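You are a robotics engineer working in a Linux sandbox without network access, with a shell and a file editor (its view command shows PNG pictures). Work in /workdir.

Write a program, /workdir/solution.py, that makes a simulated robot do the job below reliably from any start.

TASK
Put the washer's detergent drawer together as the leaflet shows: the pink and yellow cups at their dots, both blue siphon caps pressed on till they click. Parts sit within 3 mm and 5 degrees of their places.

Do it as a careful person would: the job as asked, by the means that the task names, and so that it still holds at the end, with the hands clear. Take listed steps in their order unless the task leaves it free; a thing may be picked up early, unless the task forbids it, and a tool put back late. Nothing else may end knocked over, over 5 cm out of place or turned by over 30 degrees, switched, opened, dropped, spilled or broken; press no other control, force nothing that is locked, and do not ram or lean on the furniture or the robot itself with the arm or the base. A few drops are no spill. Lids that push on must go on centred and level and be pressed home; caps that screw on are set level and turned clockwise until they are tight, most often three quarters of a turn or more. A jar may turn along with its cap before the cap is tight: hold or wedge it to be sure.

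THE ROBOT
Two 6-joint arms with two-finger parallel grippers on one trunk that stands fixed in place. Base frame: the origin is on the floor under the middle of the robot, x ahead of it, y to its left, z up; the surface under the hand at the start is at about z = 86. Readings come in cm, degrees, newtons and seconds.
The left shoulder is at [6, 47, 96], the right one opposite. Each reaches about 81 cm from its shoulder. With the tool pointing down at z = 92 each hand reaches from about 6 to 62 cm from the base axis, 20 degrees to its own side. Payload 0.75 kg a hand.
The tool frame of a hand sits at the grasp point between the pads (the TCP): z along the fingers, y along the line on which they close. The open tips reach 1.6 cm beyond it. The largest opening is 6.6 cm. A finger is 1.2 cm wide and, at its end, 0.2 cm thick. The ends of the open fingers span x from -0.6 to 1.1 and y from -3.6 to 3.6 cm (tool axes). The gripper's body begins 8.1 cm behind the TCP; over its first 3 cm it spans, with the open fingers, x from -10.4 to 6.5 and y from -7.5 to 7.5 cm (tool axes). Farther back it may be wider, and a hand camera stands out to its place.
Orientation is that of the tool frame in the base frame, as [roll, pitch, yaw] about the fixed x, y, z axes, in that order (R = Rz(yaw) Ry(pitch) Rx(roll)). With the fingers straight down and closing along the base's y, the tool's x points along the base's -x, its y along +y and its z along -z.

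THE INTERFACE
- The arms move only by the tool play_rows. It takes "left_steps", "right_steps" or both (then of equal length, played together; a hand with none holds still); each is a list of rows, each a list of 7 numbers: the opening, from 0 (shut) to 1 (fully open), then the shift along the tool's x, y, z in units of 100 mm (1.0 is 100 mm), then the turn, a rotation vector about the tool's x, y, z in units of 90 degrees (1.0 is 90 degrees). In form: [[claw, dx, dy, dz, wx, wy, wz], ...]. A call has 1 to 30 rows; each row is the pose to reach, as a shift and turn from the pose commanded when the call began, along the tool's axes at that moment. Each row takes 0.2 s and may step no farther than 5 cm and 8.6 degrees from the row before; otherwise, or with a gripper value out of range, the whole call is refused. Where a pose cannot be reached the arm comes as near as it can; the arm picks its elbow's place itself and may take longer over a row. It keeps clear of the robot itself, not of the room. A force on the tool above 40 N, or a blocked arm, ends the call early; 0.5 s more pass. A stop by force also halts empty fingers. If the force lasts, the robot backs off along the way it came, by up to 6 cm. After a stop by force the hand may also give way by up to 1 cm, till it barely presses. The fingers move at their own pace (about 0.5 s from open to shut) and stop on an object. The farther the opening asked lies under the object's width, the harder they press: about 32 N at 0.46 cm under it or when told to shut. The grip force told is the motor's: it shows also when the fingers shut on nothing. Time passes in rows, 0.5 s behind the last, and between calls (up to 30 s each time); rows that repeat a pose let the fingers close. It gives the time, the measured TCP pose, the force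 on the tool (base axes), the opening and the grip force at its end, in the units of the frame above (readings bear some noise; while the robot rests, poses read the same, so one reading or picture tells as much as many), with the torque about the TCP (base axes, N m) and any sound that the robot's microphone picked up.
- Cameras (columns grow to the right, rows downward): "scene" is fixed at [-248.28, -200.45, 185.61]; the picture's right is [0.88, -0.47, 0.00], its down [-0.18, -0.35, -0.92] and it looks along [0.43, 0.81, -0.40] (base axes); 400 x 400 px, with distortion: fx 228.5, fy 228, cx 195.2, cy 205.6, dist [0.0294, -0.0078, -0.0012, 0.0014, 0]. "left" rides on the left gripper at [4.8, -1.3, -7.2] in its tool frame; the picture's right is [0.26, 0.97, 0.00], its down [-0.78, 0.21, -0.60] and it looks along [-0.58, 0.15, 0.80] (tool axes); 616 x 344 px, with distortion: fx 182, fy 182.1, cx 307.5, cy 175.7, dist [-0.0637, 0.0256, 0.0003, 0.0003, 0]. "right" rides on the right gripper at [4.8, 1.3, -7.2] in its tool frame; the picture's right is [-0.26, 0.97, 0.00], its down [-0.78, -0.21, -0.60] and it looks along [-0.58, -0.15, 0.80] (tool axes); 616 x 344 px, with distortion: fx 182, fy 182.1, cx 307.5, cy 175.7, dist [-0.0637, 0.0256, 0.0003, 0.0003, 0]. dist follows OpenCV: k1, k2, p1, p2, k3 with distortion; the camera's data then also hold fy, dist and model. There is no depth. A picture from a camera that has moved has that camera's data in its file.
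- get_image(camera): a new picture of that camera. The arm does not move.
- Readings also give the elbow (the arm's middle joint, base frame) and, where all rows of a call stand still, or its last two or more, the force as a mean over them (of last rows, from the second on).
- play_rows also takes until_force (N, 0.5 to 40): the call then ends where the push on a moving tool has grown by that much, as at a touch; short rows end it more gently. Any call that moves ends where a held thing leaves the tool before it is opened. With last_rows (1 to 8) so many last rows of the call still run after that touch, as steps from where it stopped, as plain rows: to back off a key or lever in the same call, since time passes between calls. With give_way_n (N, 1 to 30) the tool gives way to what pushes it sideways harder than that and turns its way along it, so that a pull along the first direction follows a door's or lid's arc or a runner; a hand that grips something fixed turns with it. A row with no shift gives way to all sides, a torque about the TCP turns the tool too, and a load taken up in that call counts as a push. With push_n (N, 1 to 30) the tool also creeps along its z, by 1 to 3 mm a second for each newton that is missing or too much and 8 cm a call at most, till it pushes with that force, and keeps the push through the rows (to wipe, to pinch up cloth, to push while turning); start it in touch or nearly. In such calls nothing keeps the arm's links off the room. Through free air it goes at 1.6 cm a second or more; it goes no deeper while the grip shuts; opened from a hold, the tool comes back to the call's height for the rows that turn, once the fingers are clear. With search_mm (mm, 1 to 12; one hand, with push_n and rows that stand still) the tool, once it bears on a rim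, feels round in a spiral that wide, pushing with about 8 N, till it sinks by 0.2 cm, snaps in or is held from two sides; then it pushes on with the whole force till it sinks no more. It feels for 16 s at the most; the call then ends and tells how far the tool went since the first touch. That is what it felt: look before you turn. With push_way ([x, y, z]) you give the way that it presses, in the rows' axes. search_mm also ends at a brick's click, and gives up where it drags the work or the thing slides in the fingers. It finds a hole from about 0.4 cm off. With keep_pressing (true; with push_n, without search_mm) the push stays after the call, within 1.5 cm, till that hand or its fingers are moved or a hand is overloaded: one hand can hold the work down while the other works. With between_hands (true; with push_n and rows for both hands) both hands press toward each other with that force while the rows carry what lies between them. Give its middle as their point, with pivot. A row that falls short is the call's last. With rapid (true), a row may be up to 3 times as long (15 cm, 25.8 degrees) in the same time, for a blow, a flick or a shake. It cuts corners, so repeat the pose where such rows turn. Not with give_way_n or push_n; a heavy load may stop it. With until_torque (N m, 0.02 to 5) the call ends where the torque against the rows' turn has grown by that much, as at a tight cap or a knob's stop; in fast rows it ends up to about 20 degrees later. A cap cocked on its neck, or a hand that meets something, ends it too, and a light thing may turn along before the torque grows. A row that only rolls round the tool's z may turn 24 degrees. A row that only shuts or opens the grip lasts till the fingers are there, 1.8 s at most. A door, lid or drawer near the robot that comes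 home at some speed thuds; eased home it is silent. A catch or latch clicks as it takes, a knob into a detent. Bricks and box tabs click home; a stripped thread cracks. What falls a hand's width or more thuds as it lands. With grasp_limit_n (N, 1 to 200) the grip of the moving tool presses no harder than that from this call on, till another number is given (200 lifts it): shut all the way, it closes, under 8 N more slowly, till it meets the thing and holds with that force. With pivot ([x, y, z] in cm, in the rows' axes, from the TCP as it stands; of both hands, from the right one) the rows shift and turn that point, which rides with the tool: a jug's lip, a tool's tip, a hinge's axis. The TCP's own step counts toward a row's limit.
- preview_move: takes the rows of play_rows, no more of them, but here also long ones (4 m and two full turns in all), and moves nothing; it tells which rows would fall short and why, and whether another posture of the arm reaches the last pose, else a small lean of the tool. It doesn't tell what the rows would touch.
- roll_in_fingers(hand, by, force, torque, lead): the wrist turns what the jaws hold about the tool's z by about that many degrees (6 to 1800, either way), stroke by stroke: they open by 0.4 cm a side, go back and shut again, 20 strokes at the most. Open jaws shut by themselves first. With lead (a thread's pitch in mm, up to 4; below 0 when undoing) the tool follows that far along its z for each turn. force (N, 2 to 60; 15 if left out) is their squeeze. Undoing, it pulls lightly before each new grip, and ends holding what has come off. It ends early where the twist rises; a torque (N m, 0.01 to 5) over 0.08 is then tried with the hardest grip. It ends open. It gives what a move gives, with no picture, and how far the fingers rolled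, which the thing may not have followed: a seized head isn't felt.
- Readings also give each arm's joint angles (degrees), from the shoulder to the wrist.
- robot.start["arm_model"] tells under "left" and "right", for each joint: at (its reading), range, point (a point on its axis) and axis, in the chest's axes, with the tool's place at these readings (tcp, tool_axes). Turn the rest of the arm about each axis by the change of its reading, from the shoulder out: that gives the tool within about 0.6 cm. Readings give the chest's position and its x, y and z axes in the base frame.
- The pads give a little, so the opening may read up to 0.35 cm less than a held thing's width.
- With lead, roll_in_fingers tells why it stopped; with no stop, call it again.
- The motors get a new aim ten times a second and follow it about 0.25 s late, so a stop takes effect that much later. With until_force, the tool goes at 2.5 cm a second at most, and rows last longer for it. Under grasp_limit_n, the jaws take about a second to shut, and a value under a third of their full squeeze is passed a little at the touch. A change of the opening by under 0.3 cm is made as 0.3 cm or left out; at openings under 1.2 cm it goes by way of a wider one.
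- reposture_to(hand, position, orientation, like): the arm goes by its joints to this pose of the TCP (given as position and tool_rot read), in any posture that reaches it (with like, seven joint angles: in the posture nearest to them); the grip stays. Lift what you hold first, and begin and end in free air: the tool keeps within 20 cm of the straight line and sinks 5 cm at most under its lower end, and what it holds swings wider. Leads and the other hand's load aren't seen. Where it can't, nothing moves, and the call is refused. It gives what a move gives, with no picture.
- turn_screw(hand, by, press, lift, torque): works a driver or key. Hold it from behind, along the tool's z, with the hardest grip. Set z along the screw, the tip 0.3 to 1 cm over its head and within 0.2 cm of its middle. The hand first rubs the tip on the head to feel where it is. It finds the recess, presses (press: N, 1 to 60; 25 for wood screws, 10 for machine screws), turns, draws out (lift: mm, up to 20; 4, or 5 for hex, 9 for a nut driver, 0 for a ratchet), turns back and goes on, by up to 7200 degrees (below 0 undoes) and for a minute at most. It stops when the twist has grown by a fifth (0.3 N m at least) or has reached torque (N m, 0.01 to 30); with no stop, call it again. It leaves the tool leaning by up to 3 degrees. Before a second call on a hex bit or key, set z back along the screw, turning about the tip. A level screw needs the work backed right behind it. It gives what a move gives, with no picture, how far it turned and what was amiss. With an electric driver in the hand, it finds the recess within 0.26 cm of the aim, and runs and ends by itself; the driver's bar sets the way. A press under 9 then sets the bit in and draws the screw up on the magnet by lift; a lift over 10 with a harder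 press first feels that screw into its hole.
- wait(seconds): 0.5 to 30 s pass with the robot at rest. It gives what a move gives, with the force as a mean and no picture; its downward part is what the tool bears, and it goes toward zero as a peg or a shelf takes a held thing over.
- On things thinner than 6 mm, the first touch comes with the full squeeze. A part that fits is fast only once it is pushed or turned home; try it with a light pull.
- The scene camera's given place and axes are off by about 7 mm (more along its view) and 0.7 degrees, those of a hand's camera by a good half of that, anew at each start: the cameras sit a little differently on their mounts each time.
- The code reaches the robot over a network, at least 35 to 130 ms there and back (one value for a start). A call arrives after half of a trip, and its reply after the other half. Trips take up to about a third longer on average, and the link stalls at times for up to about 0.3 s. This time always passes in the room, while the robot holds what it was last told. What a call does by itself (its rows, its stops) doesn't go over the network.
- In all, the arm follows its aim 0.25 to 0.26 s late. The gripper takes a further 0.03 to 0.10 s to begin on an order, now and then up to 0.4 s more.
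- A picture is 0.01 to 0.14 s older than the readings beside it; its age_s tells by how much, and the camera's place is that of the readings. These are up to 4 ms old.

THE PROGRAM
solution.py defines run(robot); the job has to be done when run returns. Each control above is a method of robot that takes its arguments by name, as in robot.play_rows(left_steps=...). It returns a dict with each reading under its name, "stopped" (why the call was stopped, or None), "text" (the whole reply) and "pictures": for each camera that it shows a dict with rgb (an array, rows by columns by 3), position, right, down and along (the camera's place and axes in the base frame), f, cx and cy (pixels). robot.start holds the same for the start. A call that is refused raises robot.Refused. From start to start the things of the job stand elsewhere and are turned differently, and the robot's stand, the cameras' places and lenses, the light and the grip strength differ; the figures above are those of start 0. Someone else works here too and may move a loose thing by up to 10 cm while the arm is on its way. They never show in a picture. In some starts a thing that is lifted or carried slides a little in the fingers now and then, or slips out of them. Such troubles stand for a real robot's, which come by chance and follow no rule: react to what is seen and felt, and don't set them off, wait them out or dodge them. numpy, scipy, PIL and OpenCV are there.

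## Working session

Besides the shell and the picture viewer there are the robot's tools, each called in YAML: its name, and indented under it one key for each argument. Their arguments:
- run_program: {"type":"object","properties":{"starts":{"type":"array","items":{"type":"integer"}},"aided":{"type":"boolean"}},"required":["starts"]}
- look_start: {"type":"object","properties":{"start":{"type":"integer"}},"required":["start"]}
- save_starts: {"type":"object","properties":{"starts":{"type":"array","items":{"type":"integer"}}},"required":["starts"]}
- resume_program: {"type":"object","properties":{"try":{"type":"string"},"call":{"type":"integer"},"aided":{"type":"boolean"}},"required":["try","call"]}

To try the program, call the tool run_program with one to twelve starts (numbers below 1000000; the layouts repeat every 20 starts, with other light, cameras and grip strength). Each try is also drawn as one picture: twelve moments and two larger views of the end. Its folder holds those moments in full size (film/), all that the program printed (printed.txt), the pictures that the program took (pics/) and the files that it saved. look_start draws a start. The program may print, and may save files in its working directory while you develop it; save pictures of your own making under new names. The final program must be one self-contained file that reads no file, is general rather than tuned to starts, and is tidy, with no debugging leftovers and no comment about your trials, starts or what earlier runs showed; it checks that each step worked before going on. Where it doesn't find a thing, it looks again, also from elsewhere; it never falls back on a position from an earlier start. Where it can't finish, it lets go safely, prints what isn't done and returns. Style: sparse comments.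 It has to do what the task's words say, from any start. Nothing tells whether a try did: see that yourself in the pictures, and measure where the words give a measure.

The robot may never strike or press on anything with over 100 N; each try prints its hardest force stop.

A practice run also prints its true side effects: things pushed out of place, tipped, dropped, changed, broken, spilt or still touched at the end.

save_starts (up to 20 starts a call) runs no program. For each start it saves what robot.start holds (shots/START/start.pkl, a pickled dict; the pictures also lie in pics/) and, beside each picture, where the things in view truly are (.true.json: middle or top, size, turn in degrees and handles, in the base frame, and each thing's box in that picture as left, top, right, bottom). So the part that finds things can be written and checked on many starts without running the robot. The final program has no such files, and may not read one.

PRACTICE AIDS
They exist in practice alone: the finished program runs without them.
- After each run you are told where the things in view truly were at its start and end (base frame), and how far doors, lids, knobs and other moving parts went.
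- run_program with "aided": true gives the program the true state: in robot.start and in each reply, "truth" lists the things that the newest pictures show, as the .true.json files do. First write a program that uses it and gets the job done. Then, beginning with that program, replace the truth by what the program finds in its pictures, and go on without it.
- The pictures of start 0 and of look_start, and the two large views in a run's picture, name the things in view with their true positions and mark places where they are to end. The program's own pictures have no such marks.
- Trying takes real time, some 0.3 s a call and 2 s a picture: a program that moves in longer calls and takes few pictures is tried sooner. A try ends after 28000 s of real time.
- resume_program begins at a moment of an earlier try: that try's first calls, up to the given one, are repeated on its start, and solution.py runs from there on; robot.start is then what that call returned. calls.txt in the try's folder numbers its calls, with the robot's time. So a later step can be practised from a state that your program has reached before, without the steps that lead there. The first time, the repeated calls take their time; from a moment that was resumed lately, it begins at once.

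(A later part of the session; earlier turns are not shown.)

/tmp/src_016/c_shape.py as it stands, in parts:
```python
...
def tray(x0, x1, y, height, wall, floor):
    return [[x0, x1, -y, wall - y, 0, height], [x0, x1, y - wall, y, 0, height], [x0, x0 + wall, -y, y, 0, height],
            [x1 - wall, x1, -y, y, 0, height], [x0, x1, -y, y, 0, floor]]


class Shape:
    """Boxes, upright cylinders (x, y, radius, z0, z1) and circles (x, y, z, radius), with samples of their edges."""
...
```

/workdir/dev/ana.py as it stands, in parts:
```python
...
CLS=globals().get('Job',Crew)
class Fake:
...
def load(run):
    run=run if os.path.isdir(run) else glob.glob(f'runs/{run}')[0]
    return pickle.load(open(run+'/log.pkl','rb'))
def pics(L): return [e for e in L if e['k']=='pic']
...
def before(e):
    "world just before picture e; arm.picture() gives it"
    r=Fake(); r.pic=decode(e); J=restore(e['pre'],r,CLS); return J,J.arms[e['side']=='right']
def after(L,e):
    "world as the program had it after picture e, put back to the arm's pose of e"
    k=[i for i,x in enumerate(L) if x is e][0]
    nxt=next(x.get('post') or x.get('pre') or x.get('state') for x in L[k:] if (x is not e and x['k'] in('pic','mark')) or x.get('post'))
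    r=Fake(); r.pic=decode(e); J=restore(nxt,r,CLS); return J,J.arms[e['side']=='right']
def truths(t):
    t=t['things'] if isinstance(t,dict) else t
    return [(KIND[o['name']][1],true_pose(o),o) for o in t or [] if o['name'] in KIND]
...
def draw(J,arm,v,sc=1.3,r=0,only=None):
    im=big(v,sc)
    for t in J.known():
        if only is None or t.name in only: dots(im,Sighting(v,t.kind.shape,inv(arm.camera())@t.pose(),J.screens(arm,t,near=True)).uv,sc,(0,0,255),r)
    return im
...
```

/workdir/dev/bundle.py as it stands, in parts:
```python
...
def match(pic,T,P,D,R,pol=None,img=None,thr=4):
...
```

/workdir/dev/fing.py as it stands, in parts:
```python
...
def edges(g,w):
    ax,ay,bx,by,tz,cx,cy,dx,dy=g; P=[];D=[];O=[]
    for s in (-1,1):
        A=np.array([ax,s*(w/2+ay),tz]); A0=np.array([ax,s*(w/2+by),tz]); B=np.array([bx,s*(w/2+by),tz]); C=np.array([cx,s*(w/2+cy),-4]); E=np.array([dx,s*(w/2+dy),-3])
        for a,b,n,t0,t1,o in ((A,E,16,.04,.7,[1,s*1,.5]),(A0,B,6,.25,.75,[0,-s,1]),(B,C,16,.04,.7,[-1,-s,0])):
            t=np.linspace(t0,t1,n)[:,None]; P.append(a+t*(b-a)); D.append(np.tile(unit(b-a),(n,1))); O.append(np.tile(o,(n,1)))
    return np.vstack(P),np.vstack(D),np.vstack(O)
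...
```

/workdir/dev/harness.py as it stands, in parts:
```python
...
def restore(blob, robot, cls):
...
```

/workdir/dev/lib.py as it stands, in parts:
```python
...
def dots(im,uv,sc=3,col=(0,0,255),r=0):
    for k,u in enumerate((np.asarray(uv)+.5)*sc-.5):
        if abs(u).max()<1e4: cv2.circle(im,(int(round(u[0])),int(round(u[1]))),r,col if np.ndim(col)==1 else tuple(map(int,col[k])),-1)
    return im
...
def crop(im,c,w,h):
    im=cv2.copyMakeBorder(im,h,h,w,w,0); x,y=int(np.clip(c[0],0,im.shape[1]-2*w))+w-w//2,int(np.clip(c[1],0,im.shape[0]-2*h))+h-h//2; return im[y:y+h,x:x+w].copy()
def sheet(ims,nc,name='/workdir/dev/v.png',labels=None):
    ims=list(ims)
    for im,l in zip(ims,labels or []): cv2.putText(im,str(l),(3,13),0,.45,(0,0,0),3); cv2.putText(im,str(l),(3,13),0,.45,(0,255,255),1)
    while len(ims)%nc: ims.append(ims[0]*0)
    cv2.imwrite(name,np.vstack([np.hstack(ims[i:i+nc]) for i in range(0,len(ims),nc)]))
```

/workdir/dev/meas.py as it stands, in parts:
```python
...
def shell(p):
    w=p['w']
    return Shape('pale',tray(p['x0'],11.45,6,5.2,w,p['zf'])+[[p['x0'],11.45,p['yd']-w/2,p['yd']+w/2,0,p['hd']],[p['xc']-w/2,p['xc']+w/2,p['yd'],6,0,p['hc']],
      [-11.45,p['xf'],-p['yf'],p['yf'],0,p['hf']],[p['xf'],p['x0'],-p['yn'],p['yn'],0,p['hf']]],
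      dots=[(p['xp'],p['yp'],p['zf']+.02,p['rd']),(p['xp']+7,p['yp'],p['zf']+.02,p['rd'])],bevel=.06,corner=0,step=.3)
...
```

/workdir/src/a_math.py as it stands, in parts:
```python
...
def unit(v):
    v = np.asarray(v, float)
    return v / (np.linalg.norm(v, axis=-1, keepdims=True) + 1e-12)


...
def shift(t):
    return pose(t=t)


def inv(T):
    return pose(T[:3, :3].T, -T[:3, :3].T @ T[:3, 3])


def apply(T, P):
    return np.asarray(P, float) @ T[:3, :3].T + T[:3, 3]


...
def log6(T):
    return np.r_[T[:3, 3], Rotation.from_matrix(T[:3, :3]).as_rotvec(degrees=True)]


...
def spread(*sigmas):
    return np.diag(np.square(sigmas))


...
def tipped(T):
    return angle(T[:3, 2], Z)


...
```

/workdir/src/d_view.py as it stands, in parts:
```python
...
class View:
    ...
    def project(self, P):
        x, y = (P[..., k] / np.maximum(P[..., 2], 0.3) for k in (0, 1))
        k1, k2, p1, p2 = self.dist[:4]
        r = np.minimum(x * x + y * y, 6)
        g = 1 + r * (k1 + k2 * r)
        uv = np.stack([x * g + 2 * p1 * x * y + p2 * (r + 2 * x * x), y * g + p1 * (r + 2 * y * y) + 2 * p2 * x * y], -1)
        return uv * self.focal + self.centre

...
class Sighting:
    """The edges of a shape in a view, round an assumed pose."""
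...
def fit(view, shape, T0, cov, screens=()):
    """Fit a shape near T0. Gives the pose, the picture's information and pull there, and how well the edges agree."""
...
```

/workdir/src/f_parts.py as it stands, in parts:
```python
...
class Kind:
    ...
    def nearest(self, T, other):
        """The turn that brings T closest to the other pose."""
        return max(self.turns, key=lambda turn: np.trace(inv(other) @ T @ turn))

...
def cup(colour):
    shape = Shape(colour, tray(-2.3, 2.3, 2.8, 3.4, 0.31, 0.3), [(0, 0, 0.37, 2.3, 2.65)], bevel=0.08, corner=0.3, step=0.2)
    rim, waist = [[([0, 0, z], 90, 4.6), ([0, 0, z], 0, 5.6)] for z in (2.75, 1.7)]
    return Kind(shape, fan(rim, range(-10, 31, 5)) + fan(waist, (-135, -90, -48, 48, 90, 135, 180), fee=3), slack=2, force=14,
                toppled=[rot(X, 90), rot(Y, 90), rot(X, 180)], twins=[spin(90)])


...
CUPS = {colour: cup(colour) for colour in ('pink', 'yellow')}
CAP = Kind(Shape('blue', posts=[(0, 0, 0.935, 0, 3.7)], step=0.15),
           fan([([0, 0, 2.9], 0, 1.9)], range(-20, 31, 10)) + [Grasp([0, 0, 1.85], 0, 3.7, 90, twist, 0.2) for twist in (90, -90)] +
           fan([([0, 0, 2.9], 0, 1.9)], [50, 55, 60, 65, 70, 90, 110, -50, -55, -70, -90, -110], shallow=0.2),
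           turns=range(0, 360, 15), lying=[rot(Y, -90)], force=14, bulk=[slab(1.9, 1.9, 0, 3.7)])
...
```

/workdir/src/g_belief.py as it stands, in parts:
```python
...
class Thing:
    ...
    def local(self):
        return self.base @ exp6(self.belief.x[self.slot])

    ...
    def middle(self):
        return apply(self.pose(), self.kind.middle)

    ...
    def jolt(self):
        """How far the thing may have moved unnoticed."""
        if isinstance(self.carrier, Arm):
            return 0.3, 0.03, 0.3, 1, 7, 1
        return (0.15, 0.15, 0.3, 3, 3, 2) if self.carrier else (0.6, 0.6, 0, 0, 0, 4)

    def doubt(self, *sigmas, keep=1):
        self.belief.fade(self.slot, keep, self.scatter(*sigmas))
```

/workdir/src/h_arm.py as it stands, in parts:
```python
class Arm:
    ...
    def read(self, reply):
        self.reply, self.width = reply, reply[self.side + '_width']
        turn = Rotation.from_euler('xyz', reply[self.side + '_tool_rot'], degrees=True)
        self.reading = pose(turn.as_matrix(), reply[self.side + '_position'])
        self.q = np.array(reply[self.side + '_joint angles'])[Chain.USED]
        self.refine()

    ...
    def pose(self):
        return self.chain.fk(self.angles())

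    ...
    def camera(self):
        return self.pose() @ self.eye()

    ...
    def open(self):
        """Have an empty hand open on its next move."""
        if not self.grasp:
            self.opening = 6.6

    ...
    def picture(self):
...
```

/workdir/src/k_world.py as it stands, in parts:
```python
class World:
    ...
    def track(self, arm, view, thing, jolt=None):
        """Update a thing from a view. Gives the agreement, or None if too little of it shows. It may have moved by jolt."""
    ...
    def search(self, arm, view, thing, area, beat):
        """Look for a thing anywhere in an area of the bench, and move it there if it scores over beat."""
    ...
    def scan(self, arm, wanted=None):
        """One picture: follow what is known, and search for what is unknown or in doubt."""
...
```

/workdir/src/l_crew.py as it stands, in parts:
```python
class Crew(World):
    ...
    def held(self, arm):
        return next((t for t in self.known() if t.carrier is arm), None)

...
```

```bash
cd /workdir && export OMP_NUM_THREADS=1; cat > dev/c7.py <<'E'
# c7.py RUN lo hi: believed miss and true offset of a cap from its cup at each GO
import re
exec(open('dev/ana.py').read())
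run=glob.glob('runs/'+sys.argv[1])[0]; L=load(run); P={e['n']:e for e in pics(L)}; lo,hi=map(int,sys.argv[2:4])
for line in open(run+'/notes.txt'):
    m=re.match(r'\[(\d+)\] GO (cap .) \[(.*?)\] miss \[(.*?)\] \[(.*?)\] F (.*)',line)
    if not m or not lo<=int(m[1])<=hi: continue
    e=P[int(m[1])]; J=restore(e['post'],Fake(),CLS); t=J.things[m[2]]; tr=truths(e['truth']); cupn=J.dots[m[2]=='cap 2']; cup=J.things[cupn]
    U=[T for k,T,o in tr if k is cup.kind]; c=[o for k,T,o in tr if k is CAP]
    if not U or not c: continue
    o=min(c,key=lambda o:np.linalg.norm(o['centre']-t.middle())); R=cup.pose()[:3,:3]; arm=t.carrier
    true=(np.array(o['centre'])-U[0][:3,3])@R; bel=(t.middle()-cup.pose()[:3,3])@R; Rt=arm.pose()[:3,:3]
    print(m[1],m[3].split()[0],'bel',bel.round(2),'true',true.round(2),'err(tool)',((bel-true)@R.T@Rt).round(2),'tilt b/t',round(tipped(t.pose())),o['tilt'],'F',m[6],'g',arm.grasp.tilt,{k[:3]:v and round(float(v),2) for k,v in e['scores'].items()})
E
python dev/c7.py 027_start59 150 215; python dev/c7.py 027_start69 100 160
```

```text
167 2.28 bel [-0.06  0.    5.18] true [0.2  0.33 4.9 ] err(tool) [ 0.28 -0.06 -0.41] tilt b/t 7 7 F -0.30 g 20 {'she': 0.46, 'yel': 0.38, 'cap': 0.5}
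169 1. bel [0.04 0.38 4.75] true [0.15 0.68 4.52] err(tool) [ 0.18 -0.13 -0.32] tilt b/t 4 3 F 6.10 g 20 {'she': 0.43, 'yel': 0.45, 'cap': 0.56}
173 2.28 bel [-0.38 -0.35  5.22] true [0.17 0.35 4.71] err(tool) [ 0.52 -0.11 -0.88] tilt b/t 4 5 F -0.80 g 20 {'she': 0.42, 'yel': 0.46, 'cap': 0.58}
175 2.28 bel [-0.19  0.08  5.17] true [0.23 0.66 4.62] err(tool) [ 0.38 -0.09 -0.82] tilt b/t 2 3 F 0.80 g 20 {'she': 0.46, 'yel': 0.36, 'cap': 0.66}
177 2.28 bel [-0.08  0.12  5.19] true [0.38 0.74 4.61] err(tool) [ 0.41 -0.08 -0.87] tilt b/t 2 3 F 2.50 g 20 {'she': 0.46, 'yel': 0.35, 'cap': 0.69}
179 1. bel [0.39 0.46 4.97] true [0.91 0.97 4.4 ] err(tool) [ 0.36  0.04 -0.85] tilt b/t 2 8 F 8.90 g 20 {'she': 0.43, 'yel': 0.36, 'cap': 0.47}
183 2.28 bel [ 0.02 -0.04  5.15] true [0.69 0.69 4.5 ] err(tool) [ 0.42 -0.02 -1.11] tilt b/t 3 3 F -0.10 g 20 {'she': 0.45, 'yel': 0.3, 'cap': 0.66}
185 2.28 bel [-0.1  -0.18  5.15] true [0.58 0.61 4.5 ] err(tool) [ 0.46 -0.06 -1.13] tilt b/t 3 3 F 0.60 g 20 {'she': 0.47, 'yel': 0.29, 'cap': 0.66}
187 1. bel [0.08 0.29 4.87] true [0.83 0.98 4.41] err(tool) [ 0.53  0.07 -0.99] tilt b/t 3 12 F 7.00 g 20 {'she': 0.46, 'yel': 0.22, 'cap': 0.47}
191 2.28 bel [0.16 0.17 4.75] true [0.71 0.8  4.4 ] err(tool) [ 0.44 -0.06 -0.79] tilt b/t 3 11 F -0.10 g 20 {'she': 0.49, 'yel': 0.34, 'cap': 0.49}
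193 1. bel [0.27 0.42 4.68] true [0.81 0.79 4.3 ] err(tool) [ 0.24  0.13 -0.71] tilt b/t 3 15 F 6.90 g 20 {'she': 0.46, 'yel': 0.31, 'cap': 0.58}
201 2.28 bel [-0.12 -0.12  4.49] true [0.32 0.35 4.1 ] err(tool) [ 0.22  0.15 -0.71] tilt b/t 3 14 F 1.30 g 20 {'she': 0.53, 'yel': None, 'cap': 0.63}
203 2.28 bel [-0.08  0.2   5.18] true [0.55 0.53 4.69] err(tool) [ 0.12  0.4  -0.75] tilt b/t 3 13 F -0.90 g 20 {'she': 0.51, 'yel': 0.45, 'cap': 0.51}
205 2.28 bel [ 0.02 -0.03  5.08] true [0.62 0.32 4.68] err(tool) [ 0.16  0.35 -0.7 ] tilt b/t 5 13 F -0.20 g 20 {'she': 0.52, 'yel': 0.27, 'cap': 0.61}
207 1. bel [-0.09  0.05  4.02] true [0.33 0.28 3.6 ] err(tool) [ 0.    0.25 -0.58] tilt b/t 5 13 F 3.80 g 20 {'she': 0.52, 'yel': None, 'cap': 0.55}
209 0 bel [0.08 0.11 3.88] true [0.31 0.18 3.49] err(tool) [-0.15  0.16 -0.4 ] tilt b/t 5 12 F 7.60 g 20 {'she': 0.52, 'yel': None, 'cap': 0.57}
213 2.28 bel [ 0.21 -0.04  5.23] true [0.33 0.25 4.9 ] err(tool) [-0.02 -0.04 -0.46] tilt b/t 5 9 F 0.60 g 20 {'she': 0.53, 'yel': None, 'cap': 0.61}
215 2.28 bel [0.06 0.01 4.91] true [0.1  0.29 4.52] err(tool) [-0.1  -0.11 -0.46] tilt b/t 5 10 F 1.00 g 20 {'she': 0.52, 'yel': None, 'cap': 0.57}
109 2.28 bel [-0.03  0.09  5.15] true [0.18 0.08 5.01] err(tool) [ 0.11  0.16 -0.16] tilt b/t 6 6 F 0.00 g 10 {'she': 0.52, 'pin': 0.57, 'cap': 0.55}
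111 1. bel [0.02 0.08 4.31] true [0.32 0.27 3.89] err(tool) [ 0.29  0.08 -0.47] tilt b/t 9 11 F 1.20 g 10 {'she': 0.51, 'pin': 0.61, 'cap': 0.79}
115 2.28 bel [-0.28 -0.12  5.08] true [0.26 0.19 4.6 ] err(tool) [ 0.39  0.15 -0.67] tilt b/t 6 7 F 0.00 g 10 {'she': 0.43, 'pin': 0.54, 'cap': 0.7}
117 2.28 bel [ 0.09 -0.18  4.97] true [0.54 0.07 4.58] err(tool) [ 0.35  0.14 -0.53] tilt b/t 4 5 F -0.40 g 10 {'she': 0.45, 'pin': 0.52, 'cap': 0.69}
119 2.28 bel [-0.05 -0.34  5.33] true [ 0.52 -0.11  4.8 ] err(tool) [ 0.33  0.3  -0.68] tilt b/t 5 6 F -0.10 g 10 {'she': 0.4, 'pin': 0.58, 'cap': 0.68}
121 2.28 bel [0.02 0.24 5.08] true [0.58 0.49 4.56] err(tool) [ 0.39  0.21 -0.68] tilt b/t 10 11 F 0.80 g 10 {'she': 0.43, 'pin': 0.44, 'cap': 0.66}
123 1. bel [0.15 0.69 4.97] true [0.66 0.97 4.48] err(tool) [ 0.4   0.11 -0.65] tilt b/t 9 10 F 6.50 g 10 {'she': 0.39, 'pin': 0.53, 'cap': 0.7}
127 2.28 bel [-0.13 -0.07  5.2 ] true [0.49 0.45 4.58] err(tool) [ 0.52  0.06 -0.87] tilt b/t 6 6 F 0.80 g 10 {'she': 0.43, 'pin': 0.44, 'cap': 0.73}
129 1. bel [0.3  0.17 5.01] true [0.82 0.72 4.36] err(tool) [ 0.45 -0.03 -0.88] tilt b/t 9 14 F 7.10 g 10 {'she': 0.45, 'pin': 0.48, 'cap': 0.76}
133 2.28 bel [0.27 0.08 4.98] true [0.84 0.53 4.46] err(tool) [ 0.31  0.09 -0.83] tilt b/t 4 4 F 0.50 g 10 {'she': 0.38, 'pin': 0.6, 'cap': 0.62}
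135 2.28 bel [0.27 0.11 4.95] true [0.82 0.53 4.46] err(tool) [ 0.3   0.11 -0.79] tilt b/t 4 4 F 0.90 g 10 {'she': 0.39, 'pin': 0.57, 'cap': 0.63}
137 2.28 bel [0.17 0.11 4.94] true [0.72 0.51 4.47] err(tool) [ 0.29  0.11 -0.77] tilt b/t 4 4 F -0.70 g 10 {'she': 0.4, 'pin': 0.61, 'cap': 0.64}
139 1. bel [0.32 0.48 4.7 ] true [0.76 0.83 4.37] err(tool) [ 0.25  0.08 -0.59] tilt b/t 4 10 F 7.90 g 10 {'she': 0.37, 'pin': 0.49, 'cap': 0.64}
147 2.28 bel [-0.06 -0.18  4.83] true [-0.12 -0.19  4.9 ] err(tool) [ 0.06 -0.05  0.04] tilt b/t 1 12 F 1.50 g 10 {'she': 0.51, 'pin': 0.52, 'cap': 0.63}
149 2.28 bel [ 0.09 -0.15  5.07] true [ 0.07 -0.13  5.1 ] err(tool) [ 0.04 -0.01  0.01] tilt b/t 0 12 F -0.50 g 10 {'she': 0.52, 'pin': 0.49, 'cap': 0.62}
151 2.28 bel [ 0.06 -0.06  4.94] true [ 0.04 -0.03  5.  ] err(tool) [ 0.07 -0.    0.03] tilt b/t 0 11 F 0.30 g 10 {'she': 0.51, 'pin': 0.52, 'cap': 0.63}
153 1. bel [0.04 0.02 4.58] true [ 0.04 -0.03  4.6 ] err(tool) [-0.02 -0.02  0.04] tilt b/t 2 10 F 8.00 g 10 {'she': 0.55, 'pin': 0.55, 'cap': 0.63}
157 2.28 bel [-0.15  0.07  5.11] true [-0.3   0.11  5.2 ] err(tool) [ 0.13 -0.1  -0.  ] tilt b/t 1 8 F 1.20 g 10 {'she': 0.53, 'pin': 0.53, 'cap': 0.58}
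159 2.28 bel [ 0.09 -0.03  5.1 ] true [ 0.03 -0.04  5.1 ] err(tool) [ 0.01 -0.05 -0.01] tilt b/t 1 8 F 0.30 g 10 {'she': 0.55, 'pin': 0.51, 'cap': 0.63}
```

```bash
cd /workdir && export OMP_NUM_THREADS=1; cat > dev/c8.py <<'E'
exec(open('dev/ana.py').read())
ims=[];lab=[]
for a in sys.argv[1:]:
    run,ns=a.split(':'); L=load(run)
    for n in ns.split(','):
        e=next(x for x in pics(L) if x['n']==int(n)); J,arm=after(L,e); A=before(e)[1]; v=A.picture(); t=J.held(arm)
        uv=v.project(apply(inv(arm.camera()),t.middle())); ims.append(crop(draw(J,arm,v,4),uv*4-[0,40],520,480)); lab.append(run[-2:]+':'+n)
        print(n,'in hand',log6(inv(inv(arm.grasp.tool))@t.local()@t.kind.nearest(t.local(),inv(arm.grasp.tool))).round(2),apply(t.local(),t.kind.middle).round(2),apply(inv(arm.grasp.tool),t.kind.middle).round(2),'w',arm.width)
sheet(ims,3,labels=lab)
E
python dev/c8.py 027_start59:167,173,185 027_start69:109,115,127
```

```text
167 in hand [ 0.04 -0.05  0.07 -0.36  0.7  -0.19] [ 0.62 -0.04  1.89] [0.71 0.   1.94] w 1.83
173 in hand [-0.18 -0.09  0.12 -0.83  7.75 -0.39] [ 0.61 -0.06  1.86] [0.71 0.   1.94] w 1.83
185 in hand [-0.65 -0.08  0.36 -0.83 15.69 -0.71] [ 0.75 -0.05  1.62] [0.71 0.   1.94] w 1.83
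109 in hand [ 0.12 -0.01  0.29 -0.14 -0.39 -0.09] [ 0.38 -0.    1.71] [0.53 0.   1.98] w 1.79
115 in hand [-0.3   0.04  0.46  0.49  9.04  0.14] [0.47 0.03 1.56] [0.53 0.   1.98] w 1.81
127 in hand [-0.42  0.02  0.55  0.39 10.36  0.5 ] [0.53 0.01 1.45] [0.53 0.   1.98] w 1.81
```

View /workdir/dev/v.png

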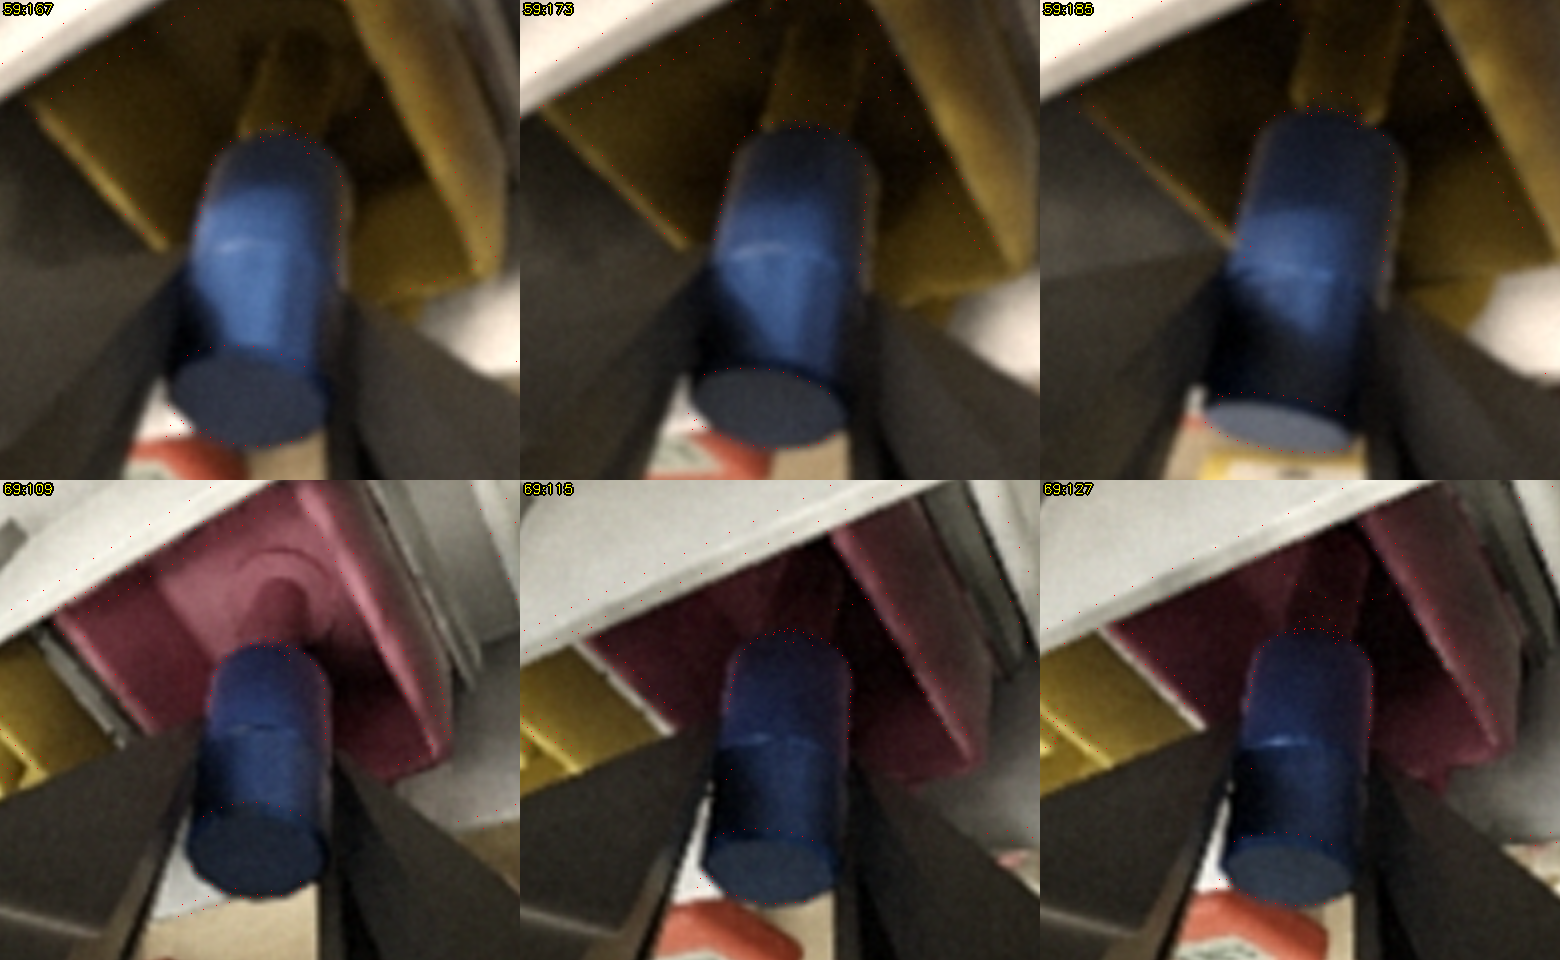

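```bash
cd /workdir && export OMP_NUM_THREADS=1; cat > dev/c9.py <<'E'
# first cap attempts: error along the line of sight at the 'above' look and at the last hover, in-hand drift, attempts needed
import re
exec(open('dev/ana.py').read())
rows=[]
for run in sorted(glob.glob('runs/02[057]_*'))+sorted(glob.glob('runs/019_*')):
    L=load(run); P={e['n']:e for e in pics(L)}; N=open(run+'/notes.txt').read()
    for cap in ('cap 1','cap 2'):
        a=re.search(r'\[(\d+)\] MARK above '+cap,N)
        if not a: continue
        G=[(int(n),float(h)) for n,h in re.findall(r'\[(\d+)\] GO '+cap+r' \[ ?([\d.]+)',N)]
        k=next(i for i,(n,h) in enumerate(G) if h<2); r=[]
        for n in (int(a[1]),G[k-1][0]):
            e=P[n]; J=restore(e['post'],Fake(),CLS); t=J.things[cap]; tr=truths(e['truth']); cup=J.things[J.dots[cap=='cap 2']]
            U=[T for k_,T,o in tr if k_ is cup.kind]; c=[o for k_,T,o in tr if k_ is CAP]
            if not U or not c: break
            o=min(c,key=lambda o:np.linalg.norm(o['centre']-t.middle())); arm=t.carrier
            err=((t.middle()-cup.pose()[:3,3])-(np.array(o['centre'])-U[0][:3,3]))@arm.pose()[:3,:3]
            r+=[*err,(apply(t.local(),CAP.middle)-apply(inv(arm.grasp.tool),CAP.middle))@[-.55,0,.83]]
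        else: rows.append([*r,arm.grasp.tilt,sum(h==1 for n,h in G)])
R=np.array(rows); np.set_printoptions(precision=2,suppress=True,linewidth=150); np.save('/tmp/c9.npy',R)
print(len(R),'mean',R.mean(0),'\nsd',R.std(0)); print(R[R[:,-1]>1]); 
for t in np.unique(R[:,-2]): print(t,(R[:,-2]==t).sum(),R[R[:,-2]==t].mean(0))
print(np.corrcoef(R[:,4:7]@[-.55,0,.83],R[:,7])[0,1],np.polyfit(R[:,7],R[:,4:7]@[-.55,0,.83],1))
E
python dev/c9.py
```

```text
78 mean [ 0.11  0.02 -0.02 -0.02  0.18  0.03 -0.04 -0.03  5.    1.27] 
sd [0.15 0.11 0.14 0.09 0.17 0.12 0.18 0.12 7.64 1.67]
[[ -0.06   0.01   0.19  -0.06  -0.08  -0.01   0.16  -0.07   0.     2.  ]
 [ -0.02  -0.01   0.15   0.03   0.27   0.12  -0.12  -0.15   0.     2.  ]
 [ -0.06  -0.05   0.04  -0.19  -0.06   0.08   0.12  -0.18  10.     2.  ]
 [  0.29   0.01   0.05   0.04   0.33  -0.06   0.12   0.     0.     2.  ]
 [ -0.05  -0.08   0.1    0.04  -0.11  -0.01   0.2    0.03  10.     4.  ]
 [  0.09   0.18   0.     0.     0.18   0.11  -0.1   -0.01  10.     2.  ]
 [  0.39   0.06  -0.36   0.02   0.28  -0.06  -0.41   0.01  20.     6.  ]
 [  0.24   0.24  -0.2    0.01   0.27   0.21  -0.18  -0.01  10.    10.  ]
 [  0.02  -0.02   0.04   0.01   0.01  -0.13   0.05  -0.03 -20.     2.  ]
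 [  0.35   0.32  -0.25  -0.03   0.42   0.05  -0.32  -0.03  10.     2.  ]
 [  0.02   0.26  -0.1   -0.15   0.11   0.16  -0.16  -0.14  10.     8.  ]
 [ -0.02   0.02   0.03   0.05   0.2    0.09  -0.04   0.01  10.     7.  ]]
-20.0 2 [ -0.    -0.04   0.07  -0.06   0.    -0.09   0.07  -0.1  -20.     1.5 ]
-10.0 1 [  0.06   0.02   0.05  -0.11   0.62   0.1   -0.32  -0.32 -10.     1.  ]
0.0 37 [ 0.14 -0.01  0.02 -0.02  0.23 -0.01 -0.02 -0.06  0.    0.84]
10.0 32 [ 0.08  0.06 -0.05 -0.02  0.13  0.09 -0.06  0.01 10.    1.72]
20.0 6 [ 0.08  0.06 -0.09 -0.    0.06  0.02 -0.03 -0.   20.    1.5 ]
0.05813833426564354 [ 0.1  -0.13]
```

```bash
cd /workdir && export OMP_NUM_THREADS=1; python - <<'E'
import re,glob,numpy as np
rows=[]
for f in sorted(glob.glob('runs/02[057]_*/notes.txt'))+sorted(glob.glob('runs/019_*/notes.txt')):
    N=open(f).read()
    for cap in ('cap 1','cap 2'):
        G=[(int(n),float(h.split()[0]),np.array(m.split(),float),np.array(r.split(),float),float(F)) for n,h,m,r,F in re.findall(r'\[(\d+)\] GO '+cap+r' \[(.*?)\] miss \[(.*?)\] \[(.*?)\] F (.*)',N)]
        for i,g in enumerate(G):
            if g[1]==1 and G[i-1][1]>2:
                ok=i+1<len(G) and G[i+1][1]==0 and G[i+1][2][2]<1.05
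                first=not any(x[1]==1 for x in G[:i])
                rows.append([ok,first,np.hypot(*G[i-1][2][:2]),np.hypot(*G[i-1][3][:2]),np.hypot(*g[2][:2]),g[2][2],np.hypot(*g[3][:2]),g[4]])
                if first and not ok: print(f[5:-10],cap,g[0],'hover',G[i-1][2],G[i-1][3][:2],'low',g[2],g[3][:2],g[4], G[i+1][1:3] if G[i+1][1]==0 else '')
R=np.array(rows); np.set_printoptions(precision=2,suppress=True)
for ok in(1,0):
    for first in (1,0): S=R[(R[:,0]==ok)&(R[:,1]==first)]; print(ok,first,len(S),np.median(S[:,2:],0),np.percentile(S[:,2:],90,axis=0))
E
```

```text
020_start45 cap 1 115 hover [-0.03  0.12 -0.01] [-1.05 -0.26] low [ 0.07 -0.07  0.58] [-3.25  0.33] 1.7 
020_start49 cap 1 123 hover [0.05 0.13 0.17] [ 0.13 -0.08] low [0.24 0.32 0.87] [1.83 0.52] 7.9 
025_start53 cap 2 216 hover [ 0.04 -0.09  0.04] [0.35 0.18] low [ 0.3  -0.09  0.67] [0.17 0.07] 10.3 
025_start58 cap 1 124 hover [ 0.05  0.13 -0.08] [ 0.21 -0.16] low [0.11 0.36 0.47] [ -1.43 -10.46] 5.4 
025_start67 cap 1 150 hover [ 0.05 -0.03  0.18] [-0.95 -0.43] low [-0.39  0.09  0.63] [0.41 1.  ] 8.3 
025_start67 cap 2 232 hover [0.11 0.07 0.03] [0.15 0.12] low [ 0.07 -0.2   0.82] [0.61 0.22] 8.0 
027_start59 cap 2 169 hover [ 0.02 -0.    0.14] [-0.24 -2.5 ] low [0.06 0.41 0.98] [ 0.91 -0.73] 6.1 
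027_start62 cap 1 127 hover [-0.02  0.17 -0.02] [0.2  0.06] low [0.05 0.27 0.82] [-3.92  4.8 ] 9.3 
027_start66 cap 2 229 hover [-0.11  0.09 -0.1 ] [-0.33  0.23] low [-0.01  0.11  0.42] [ 0.05 -0.1 ] 0.3 
027_start68 cap 1 149 hover [-0.06 -0.03 -0.21] [-0.33 -0.13] low [0.02 0.05 0.8 ] [-8.7   6.13] 7.8 
027_start69 cap 1 111 hover [-0.02  0.08  0.1 ] [-0.2  -0.44] low [-0.25 -0.19  0.58] [-8.56  8.25] 1.2 
027_start71 cap 2 200 hover [-0.16  0.15 -0.05] [-1.29 -0.01] low [-0.31 -0.05  0.16] [-0.11  8.2 ] 0.1 (0.0, array([-0.58,  0.4 ,  1.35]))
1 1 50 [0.1  0.37 0.14 0.06 0.65 0.7 ] [0.14 2.01 0.25 0.27 4.24 1.5 ]
1 0 12 [0.09 0.33 0.14 0.07 0.55 0.75] [0.14 0.96 0.21 0.17 1.6  1.27]
0 1 12 [0.13 0.4  0.31 0.65 2.58 6.95] [ 0.17  1.27  0.4   0.86 10.63  9.2 ]
0 0 25 [0.11 0.51 0.24 0.81 0.89 7.1 ] [ 0.19  1.27  0.56  1.19  7.52 10.9 ]
```

```bash
cd /workdir && export OMP_NUM_THREADS=1; cat > dev/c10.py <<'E'
import re
exec(open('dev/ana.py').read())
for run in sorted(glob.glob('runs/02[57]_*')):
    L=load(run); P={e['n']:e for e in pics(L)}; N=open(run+'/notes.txt').read(); s=run[5:].replace('start','')
    for cap in ('cap 1','cap 2'):
        G=[(int(n),float(h)) for n,h in re.findall(r'\[(\d+)\] GO '+cap+r' \[ ?([\d.]+)',N)]
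        if not G: continue
        k=next(i for i,(n,h) in enumerate(G) if h<2); s+=f' | {sum(h==1 for n,h in G)}x'
        for n in (G[k-1][0],G[-1][0]):
            J=restore(P[n]['post'],Fake(),CLS); cup=J.things[J.dots[cap=='cap 2']]
            s+=f' cup {tipped(cup.pose()):.1f} sh {tipped(J.shell.pose()):.1f} d {np.abs((cup.local()-J.seats[cup.name])[:3,3]).max():.2f}'
    print(s)
E
python dev/c10.py; grep -n "^\[16[0-9]\]" runs/027_start59/notes.txt | grep -v " J " | cut -c1-250
```

```text
025_53 | 1x cup 2.3 sh 0.2 d 0.18 cup 3.9 sh 0.2 d 0.22 | 2x cup 0.3 sh 0.2 d 0.05 cup 5.3 sh 0.2 d 0.23
025_54 | 1x cup 3.8 sh 0.1 d 0.26 cup 2.5 sh 0.1 d 0.21 | 1x cup 9.2 sh 0.2 d 0.56 cup 6.7 sh 0.2 d 0.56
025_55 | 1x cup 3.9 sh 0.4 d 0.29 cup 3.2 sh 0.3 d 0.28 | 1x cup 5.2 sh 0.4 d 0.43 cup 5.2 sh 0.4 d 0.45
025_56 | 1x cup 0.6 sh 0.2 d 0.05 cup 4.4 sh 0.2 d 0.21 | 1x cup 6.0 sh 0.2 d 0.45 cup 5.7 sh 0.2 d 0.45
025_57 | 1x cup 6.6 sh 0.2 d 0.34 cup 3.1 sh 0.2 d 0.17 | 1x cup 7.5 sh 0.2 d 0.53 cup 6.1 sh 0.2 d 0.47
025_58 | 2x cup 0.1 sh 0.2 d 0.33 cup 0.4 sh 0.2 d 0.34 | 1x cup 6.6 sh 0.2 d 0.06 cup 7.1 sh 0.2 d 0.04
025_63 | 1x cup 0.5 sh 0.1 d 0.03 cup 0.5 sh 0.1 d 0.03 | 1x cup 8.7 sh 0.1 d 0.49 cup 8.7 sh 0.1 d 0.50
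025_67 | 4x cup 1.2 sh 0.1 d 0.19 cup 3.5 sh 0.1 d 0.33 | 2x cup 5.2 sh 0.1 d 0.29 cup 5.2 sh 0.1 d 0.32
027_59 | 1x cup 4.4 sh 0.2 d 0.25 cup 4.1 sh 0.2 d 0.28 | 6x cup 4.2 sh 0.1 d 0.31 cup 4.8 sh 0.1 d 0.70
027_60 | 1x cup 4.8 sh 0.2 d 0.35 cup 3.6 sh 0.2 d 0.34 | 1x cup 3.4 sh 0.2 d 0.36 cup 3.3 sh 0.2 d 0.36
027_61
027_62 | 10x cup 5.3 sh 0.2 d 0.34 cup 2.4 sh 0.3 d 0.20 | 1x cup 0.6 sh 0.2 d 0.04 cup 0.5 sh 0.2 d 0.06
027_64 | 1x cup 0.8 sh 0.2 d 0.15 cup 1.0 sh 0.2 d 0.17 | 1x cup 2.7 sh 0.2 d 0.25 cup 1.7 sh 0.2 d 0.21
027_65 | 1x cup 6.5 sh 0.2 d 0.20 cup 3.5 sh 0.2 d 0.24 | 1x cup 5.5 sh 0.2 d 0.49 cup 5.6 sh 0.2 d 0.49
027_66 | 1x cup 0.9 sh 0.8 d 0.10 cup 1.1 sh 0.8 d 0.14 | 2x cup 0.6 sh 0.7 d 0.07 cup 0.7 sh 0.7 d 0.07
027_68 | 2x cup 5.5 sh 0.1 d 0.51 cup 4.3 sh 0.1 d 0.40 | 1x cup 6.6 sh 0.1 d 0.47 cup 5.7 sh 0.1 d 0.43
027_69 | 8x cup 5.3 sh 0.2 d 0.35 cup 1.0 sh 0.2 d 0.18 | 1x cup 5.3 sh 0.2 d 0.37 cup 4.7 sh 0.2 d 0.39
027_70 | 1x cup 3.5 sh 0.5 d 0.57 cup 3.5 sh 0.5 d 0.50 | 1x cup 8.0 sh 0.4 d 0.53 cup 8.1 sh 0.4 d 0.53
027_71 | 1x cup 0.2 sh 0.2 d 0.08 cup 0.2 sh 0.2 d 0.06 | 7x cup 3.4 sh 0.3 d 0.21 cup 2.8 sh 0.3 d 0.20
027_72 | 1x cup 4.1 sh 0.2 d 0.31 cup 2.0 sh 0.2 d 0.33 | 1x cup 5.3 sh 0.2 d 0.39 cup 6.8 sh 0.2 d 0.45
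201:[160] width 1.83 1.90 11.90
203:[162] look ['place', 'move'] cap 2 0.85 [ 0.01  0.09  0.08 -0.13 -0.16 -0.01]
205:[164] look ['fit_in', 'expect'] shell 0.49 [-0.19 -0.18 -0.08 -0.24  0.22 -0.21]
206:[164] ANCHOR 102.69 -9.18 -4.40
207:[165] look ['move', 'fit_in'] yellow 0.37 [ 0.19  0.17 -0.21 -1.43 -6.57 -0.2 ] cap 2 0.69 [ 0.02 -0.1   0.04 -0.85 -0.11 -0.1 ]
208:[165] MARK above cap 2
210:[167] look ['insert', 'go'] shell 0.46 [-0.04 -0.04  0.02  0.11 -0.07  0.01] yellow 0.38 [-0.05  0.04 -0.05  0.36  2.33  0.19] cap 2 0.50 [ 0.02  0.02  0.03  0.3  -0.1  -0.08]
211:[167] GO cap 2 [ 2.28 -1.    1.  ] miss [ 0.02 -0.    0.14] [-0.24 -2.5  -0.5 ] F -0.30
213:[169] look ['passed', 'go'] shell 0.43 [-0.02 -0.02  0.02  0.07 -0.04  0.1 ] yellow 0.45 [-0.04 -0.03  0.09 -0.59  0.93 -0.35] cap 2 0.56 [ 0.01 -0.03  0.04 -1.27 -0.01 -0.  ]
214:[169] GO cap 2 [1. 0. 0.] miss [0.06 0.41 0.98] [ 0.91 -0.73  0.56] F 6.10
```

```bash
cd /workdir && export OMP_NUM_THREADS=1; cat > dev/c11.py <<'E'
import re
exec(open('dev/ana.py').read())
ims=[];lab=[]
for a in sys.argv[1:]:
    run,cap=a.split(':'); cap='cap '+cap; run=glob.glob('runs/'+run)[0]; L=load(run); N=open(run+'/notes.txt').read(); n=int(re.search(r'\[(\d+)\] MARK above '+cap,N)[1])
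    e=next(x for x in pics(L) if x['n']==n); J,arm=before(e); v=arm.picture(); cup=J.things[J.dots[cap=='cap 2']]
    uv=v.project(apply(inv(arm.camera()),cup.middle())); ims.append(crop(draw(J,arm,v,4,1,[cup.name]),uv*4,520,480)); lab.append(run[-2:]+':'+str(n))
    J,arm=after(L,e); ims.append(crop(draw(J,arm,v,4,1,[cup.name]),uv*4,520,480)); lab.append('after')
sheet(ims[::2]+ims[1::2],3,labels=lab[::2]+lab[1::2])
E
python dev/c11.py 027_start59:2 025_start54:2 027_start69:1
```

```text
(no output)
```

View /workdir/dev/v.png

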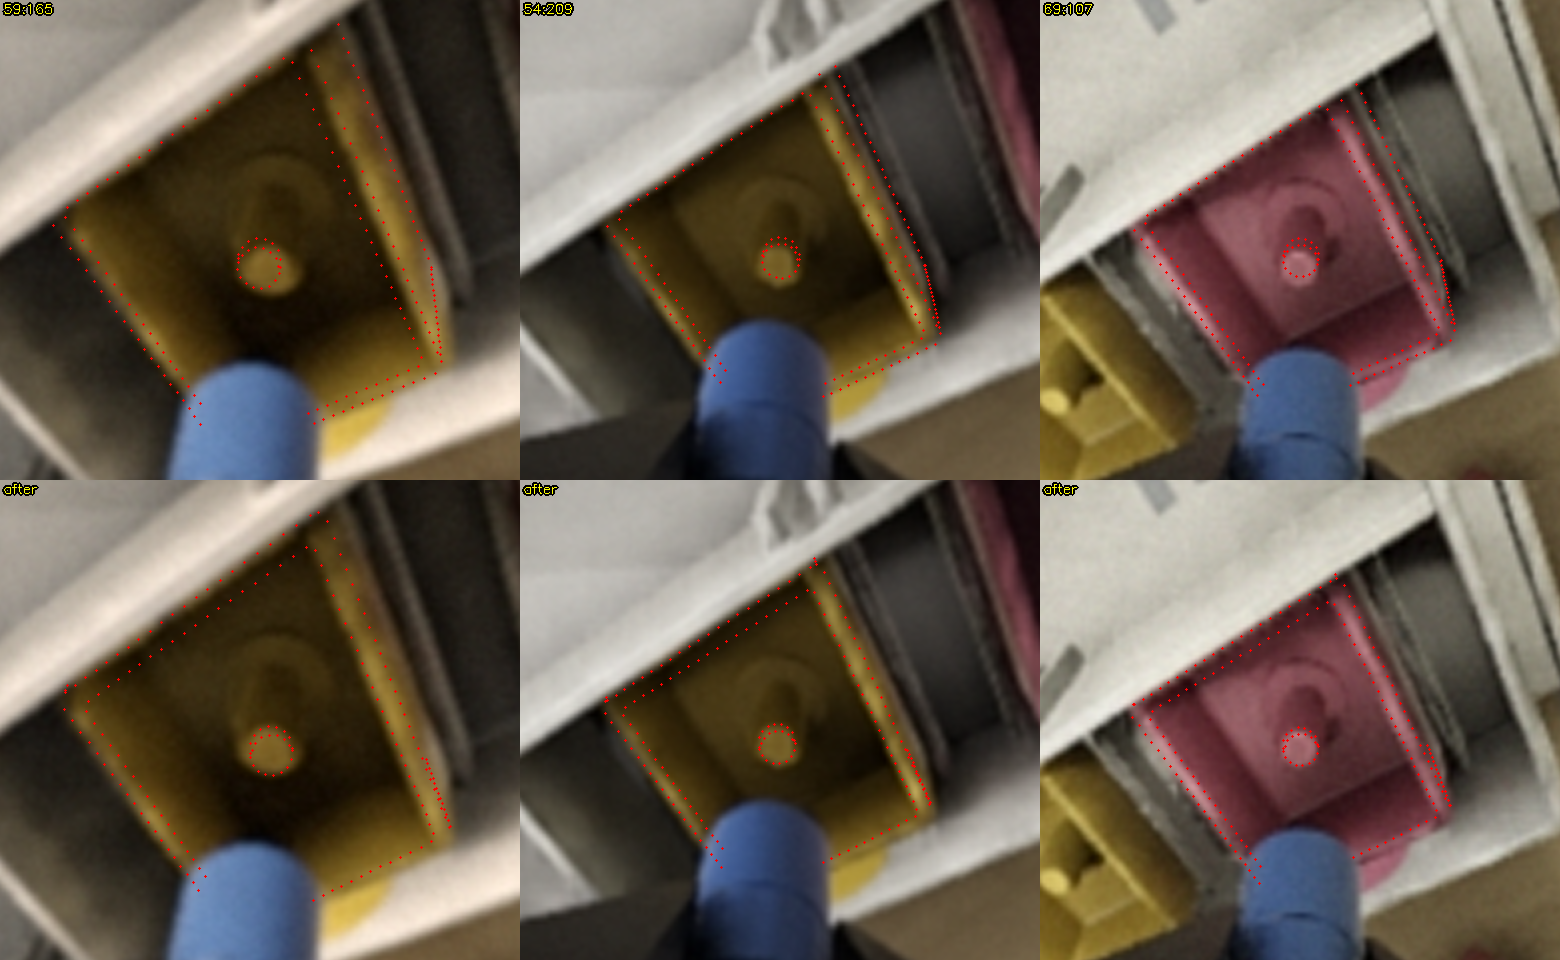

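```bash
cd /workdir && export OMP_NUM_THREADS=1; sed -n '/def picture/,$p' src/h_arm.py; cat > dev/c12.py <<'E'
# pipe height from cups on the bench
exec(open('dev/ana.py').read())
res={}
for run in sorted(glob.glob('runs/02[57]_*'))[:14]:
    L=load(run)
    for e in pics(L):
        if 'take' in e['tag'] and 'post' in e and set(e['scores'])&set(CUPS):
            name=list(e['scores'])[0]; J,arm=after(L,e); A=before(e)[1]; v=A.picture(); T=inv(arm.camera())@J.things[name].pose()
            f=fit(v,Shape(name,tray(-2.3,2.3,2.8,3.4,.31,.3),bevel=.08,corner=.3,step=.2),T,spread(.05,.05,.05,.2,.2,.3))
            if not f: continue
            for h in (2.5,2.65,2.8,2.95,3.1):
                for r in (.32,.37,.42):
                    sh=Shape(name,posts=[(0,0,r,h-.05,h)],step=.1); sh.edges=sh.edges[sh.edges[:,2]>h-.01]; s=Sighting(v,sh,f[0])
                    if s.count>8: s.scan(3); res.setdefault((h,r),[]).append((s.strength*np.exp(-.5*(s.offset/.7)**2)).max(1).mean())
for h in (2.5,2.65,2.8,2.95,3.1): print(h,[round(float(np.mean(res[h,r])),3) for r in (.32,.37,.42)],len(res[h,.37]))
E
python dev/c12.py
```

```text
    def picture(self):
        picture = self.robot.get_image(camera=self.side)['pictures'][self.side]
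        self.reading = self.camera_of(picture) @ inv(self.lens)
        self.refine()
        keep = np.exp(-0.01 - self.travelled / 60)
        self.belief.fade(self.play, keep, (1 - keep ** 2) * spread(*self.PLAY))
        self.travelled = 0
        view = View(picture)
        view.cover([apply(inv(self.eye()), hull) for hull in Fingers(self.width).hulls])
        self.wood += view.bench_colour(self.camera())
        view.balance(np.percentile(self.wood or [WOOD], 70, axis=0).tolist())
        return view


class Trouble(Exception):
    """A step went wrong; the hand may still hold its part."""


class Lost(Trouble):
    """A part is not where it was thought to be."""
2.5 [0.355, 0.274, 0.148] 99
2.65 [0.259, 0.447, 0.35] 99
2.8 [0.125, 0.35, 0.55] 99
2.95 [0.166, 0.239, 0.342] 99
3.1 [0.172, 0.192, 0.221] 99
```

```bash
cd /workdir && export OMP_NUM_THREADS=1; sed -i 's/(2.5,2.65,2.8,2.95,3.1)/(2.72,2.78,2.84,2.9)/g; s/(.32,.37,.42)/(.4,.43,.46,.49)/g; s/h,.37\]/h,.4]/' dev/c12.py; python dev/c12.py; cat > dev/c13.py <<'E'
# replay of the looks from 'above cap' to the last hover with other rules; error of cap relative to cup (tool axes)
import re
exec(open('dev/ana.py').read())
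def note(*a): pass
mode=sys.argv[1]
if 'p' in mode:
    for n,k in CUPS.items(): k.shape=Shape(n,tray(-2.3,2.3,2.8,3.4,.31,.3),[(0,0,.43,2.4,2.8)],bevel=.08,corner=.3,step=.2)
rows=[]
for run in sorted(glob.glob('runs/02[57]_*')):
    L=load(run); P={e['n']:e for e in pics(L)}; N=open(run+'/notes.txt').read()
    for cap in ('cap 1','cap 2'):
        a=re.search(r'\[(\d+)\] MARK above '+cap,N)
        if not a: continue
        G=[(int(n),float(h)) for n,h in re.findall(r'\[(\d+)\] GO '+cap+r' \[ ?([\d.]+)',N)]
        k=next(i for i,(n,h) in enumerate(G) if h<2); W=None
        for n in [int(a[1])]+[g[0] for g in G[:k]]:
            e=P[n]; J,arm=before(e)
            if W:
                J.belief.x,J.belief.P=W.belief.x,W.belief.P
                for nm,t in J.things.items(): t.base=W.things[nm].base
            t=J.things[cap]; cup=J.things[J.dots[cap=='cap 2']]
            if not W and 'z' in mode: cup.base=shift(.07*Z)@cup.base
            if not W and 'd' in mode: cup.doubt(.06,.06,.08,0,0,.5)
            v=arm.picture()
            if W: J.track(arm,v,J.shell,np.array(J.shell.jolt()))
            if 'n' not in mode: sc=J.track(arm,v,cup,np.array(cup.jolt()) if 'j' in mode else None)
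            else: sc=0
            J.track(arm,v,t,np.array(t.jolt())); W=J
        tr=truths(e['truth']); U=[T for k_,T,o in tr if k_ is cup.kind]; c=[o for k_,T,o in tr if k_ is CAP]
        if not U or not c: continue
        o=min(c,key=lambda o:np.linalg.norm(o['centre']-t.middle()))
        top=apply(cup.pose(),2.8*Z); err=((t.middle()-top)-(np.array(o['centre'])-U[0][:3,3]-2.8*Z))
        hx=unit(arm.pose()[:3,0]*[1,1,0]); rows.append([err@hx,err@np.cross(Z,hx),err[2],sc or 0,tipped(cup.pose())])
R=np.array(rows); np.set_printoptions(precision=2,suppress=True); print(mode,len(R),'mean',R.mean(0),'sd',R.std(0),'lat50/90/max',np.percentile(np.hypot(R[:,0],R[:,1]),[50,90,100]))
E
(for m in j - n; do python dev/c13.py $m; done > /tmp/a.txt & for m in p pd pzd; do python dev/c13.py $m; done > /tmp/b.txt; wait); cat /tmp/a.txt /tmp/b.txt
```

```text
2.72 [0.527, 0.498, 0.401, 0.315] 99
2.78 [0.522, 0.561, 0.477, 0.351] 99
2.84 [0.438, 0.511, 0.485, 0.387] 99
2.9 [0.353, 0.428, 0.444, 0.394] 99
j 38 mean [0.14 0.05 0.06 0.51 3.58] sd [0.13 0.11 0.18 0.09 2.3 ] lat50/90/max [0.15 0.35 0.51]
- 38 mean [ 0.01  0.   -0.03  0.4   0.55] sd [0.11 0.07 0.08 0.1  0.49] lat50/90/max [0.1  0.19 0.33]
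n 38 mean [-0.03 -0.01 -0.02  0.    0.23] sd [0.1  0.07 0.11 0.   0.15] lat50/90/max [0.1  0.19 0.34]
p 38 mean [ 0.01 -0.   -0.04  0.4   0.55] sd [0.11 0.07 0.08 0.11 0.46] lat50/90/max [0.09 0.19 0.33]
pd 38 mean [ 0.02 -0.   -0.03  0.42  0.53] sd [0.11 0.06 0.11 0.11 0.52] lat50/90/max [0.1  0.19 0.34]
pzd 38 mean [ 0.01 -0.   -0.08  0.41  0.52] sd [0.13 0.06 0.12 0.1  0.48] lat50/90/max [0.1  0.21 0.36]
```

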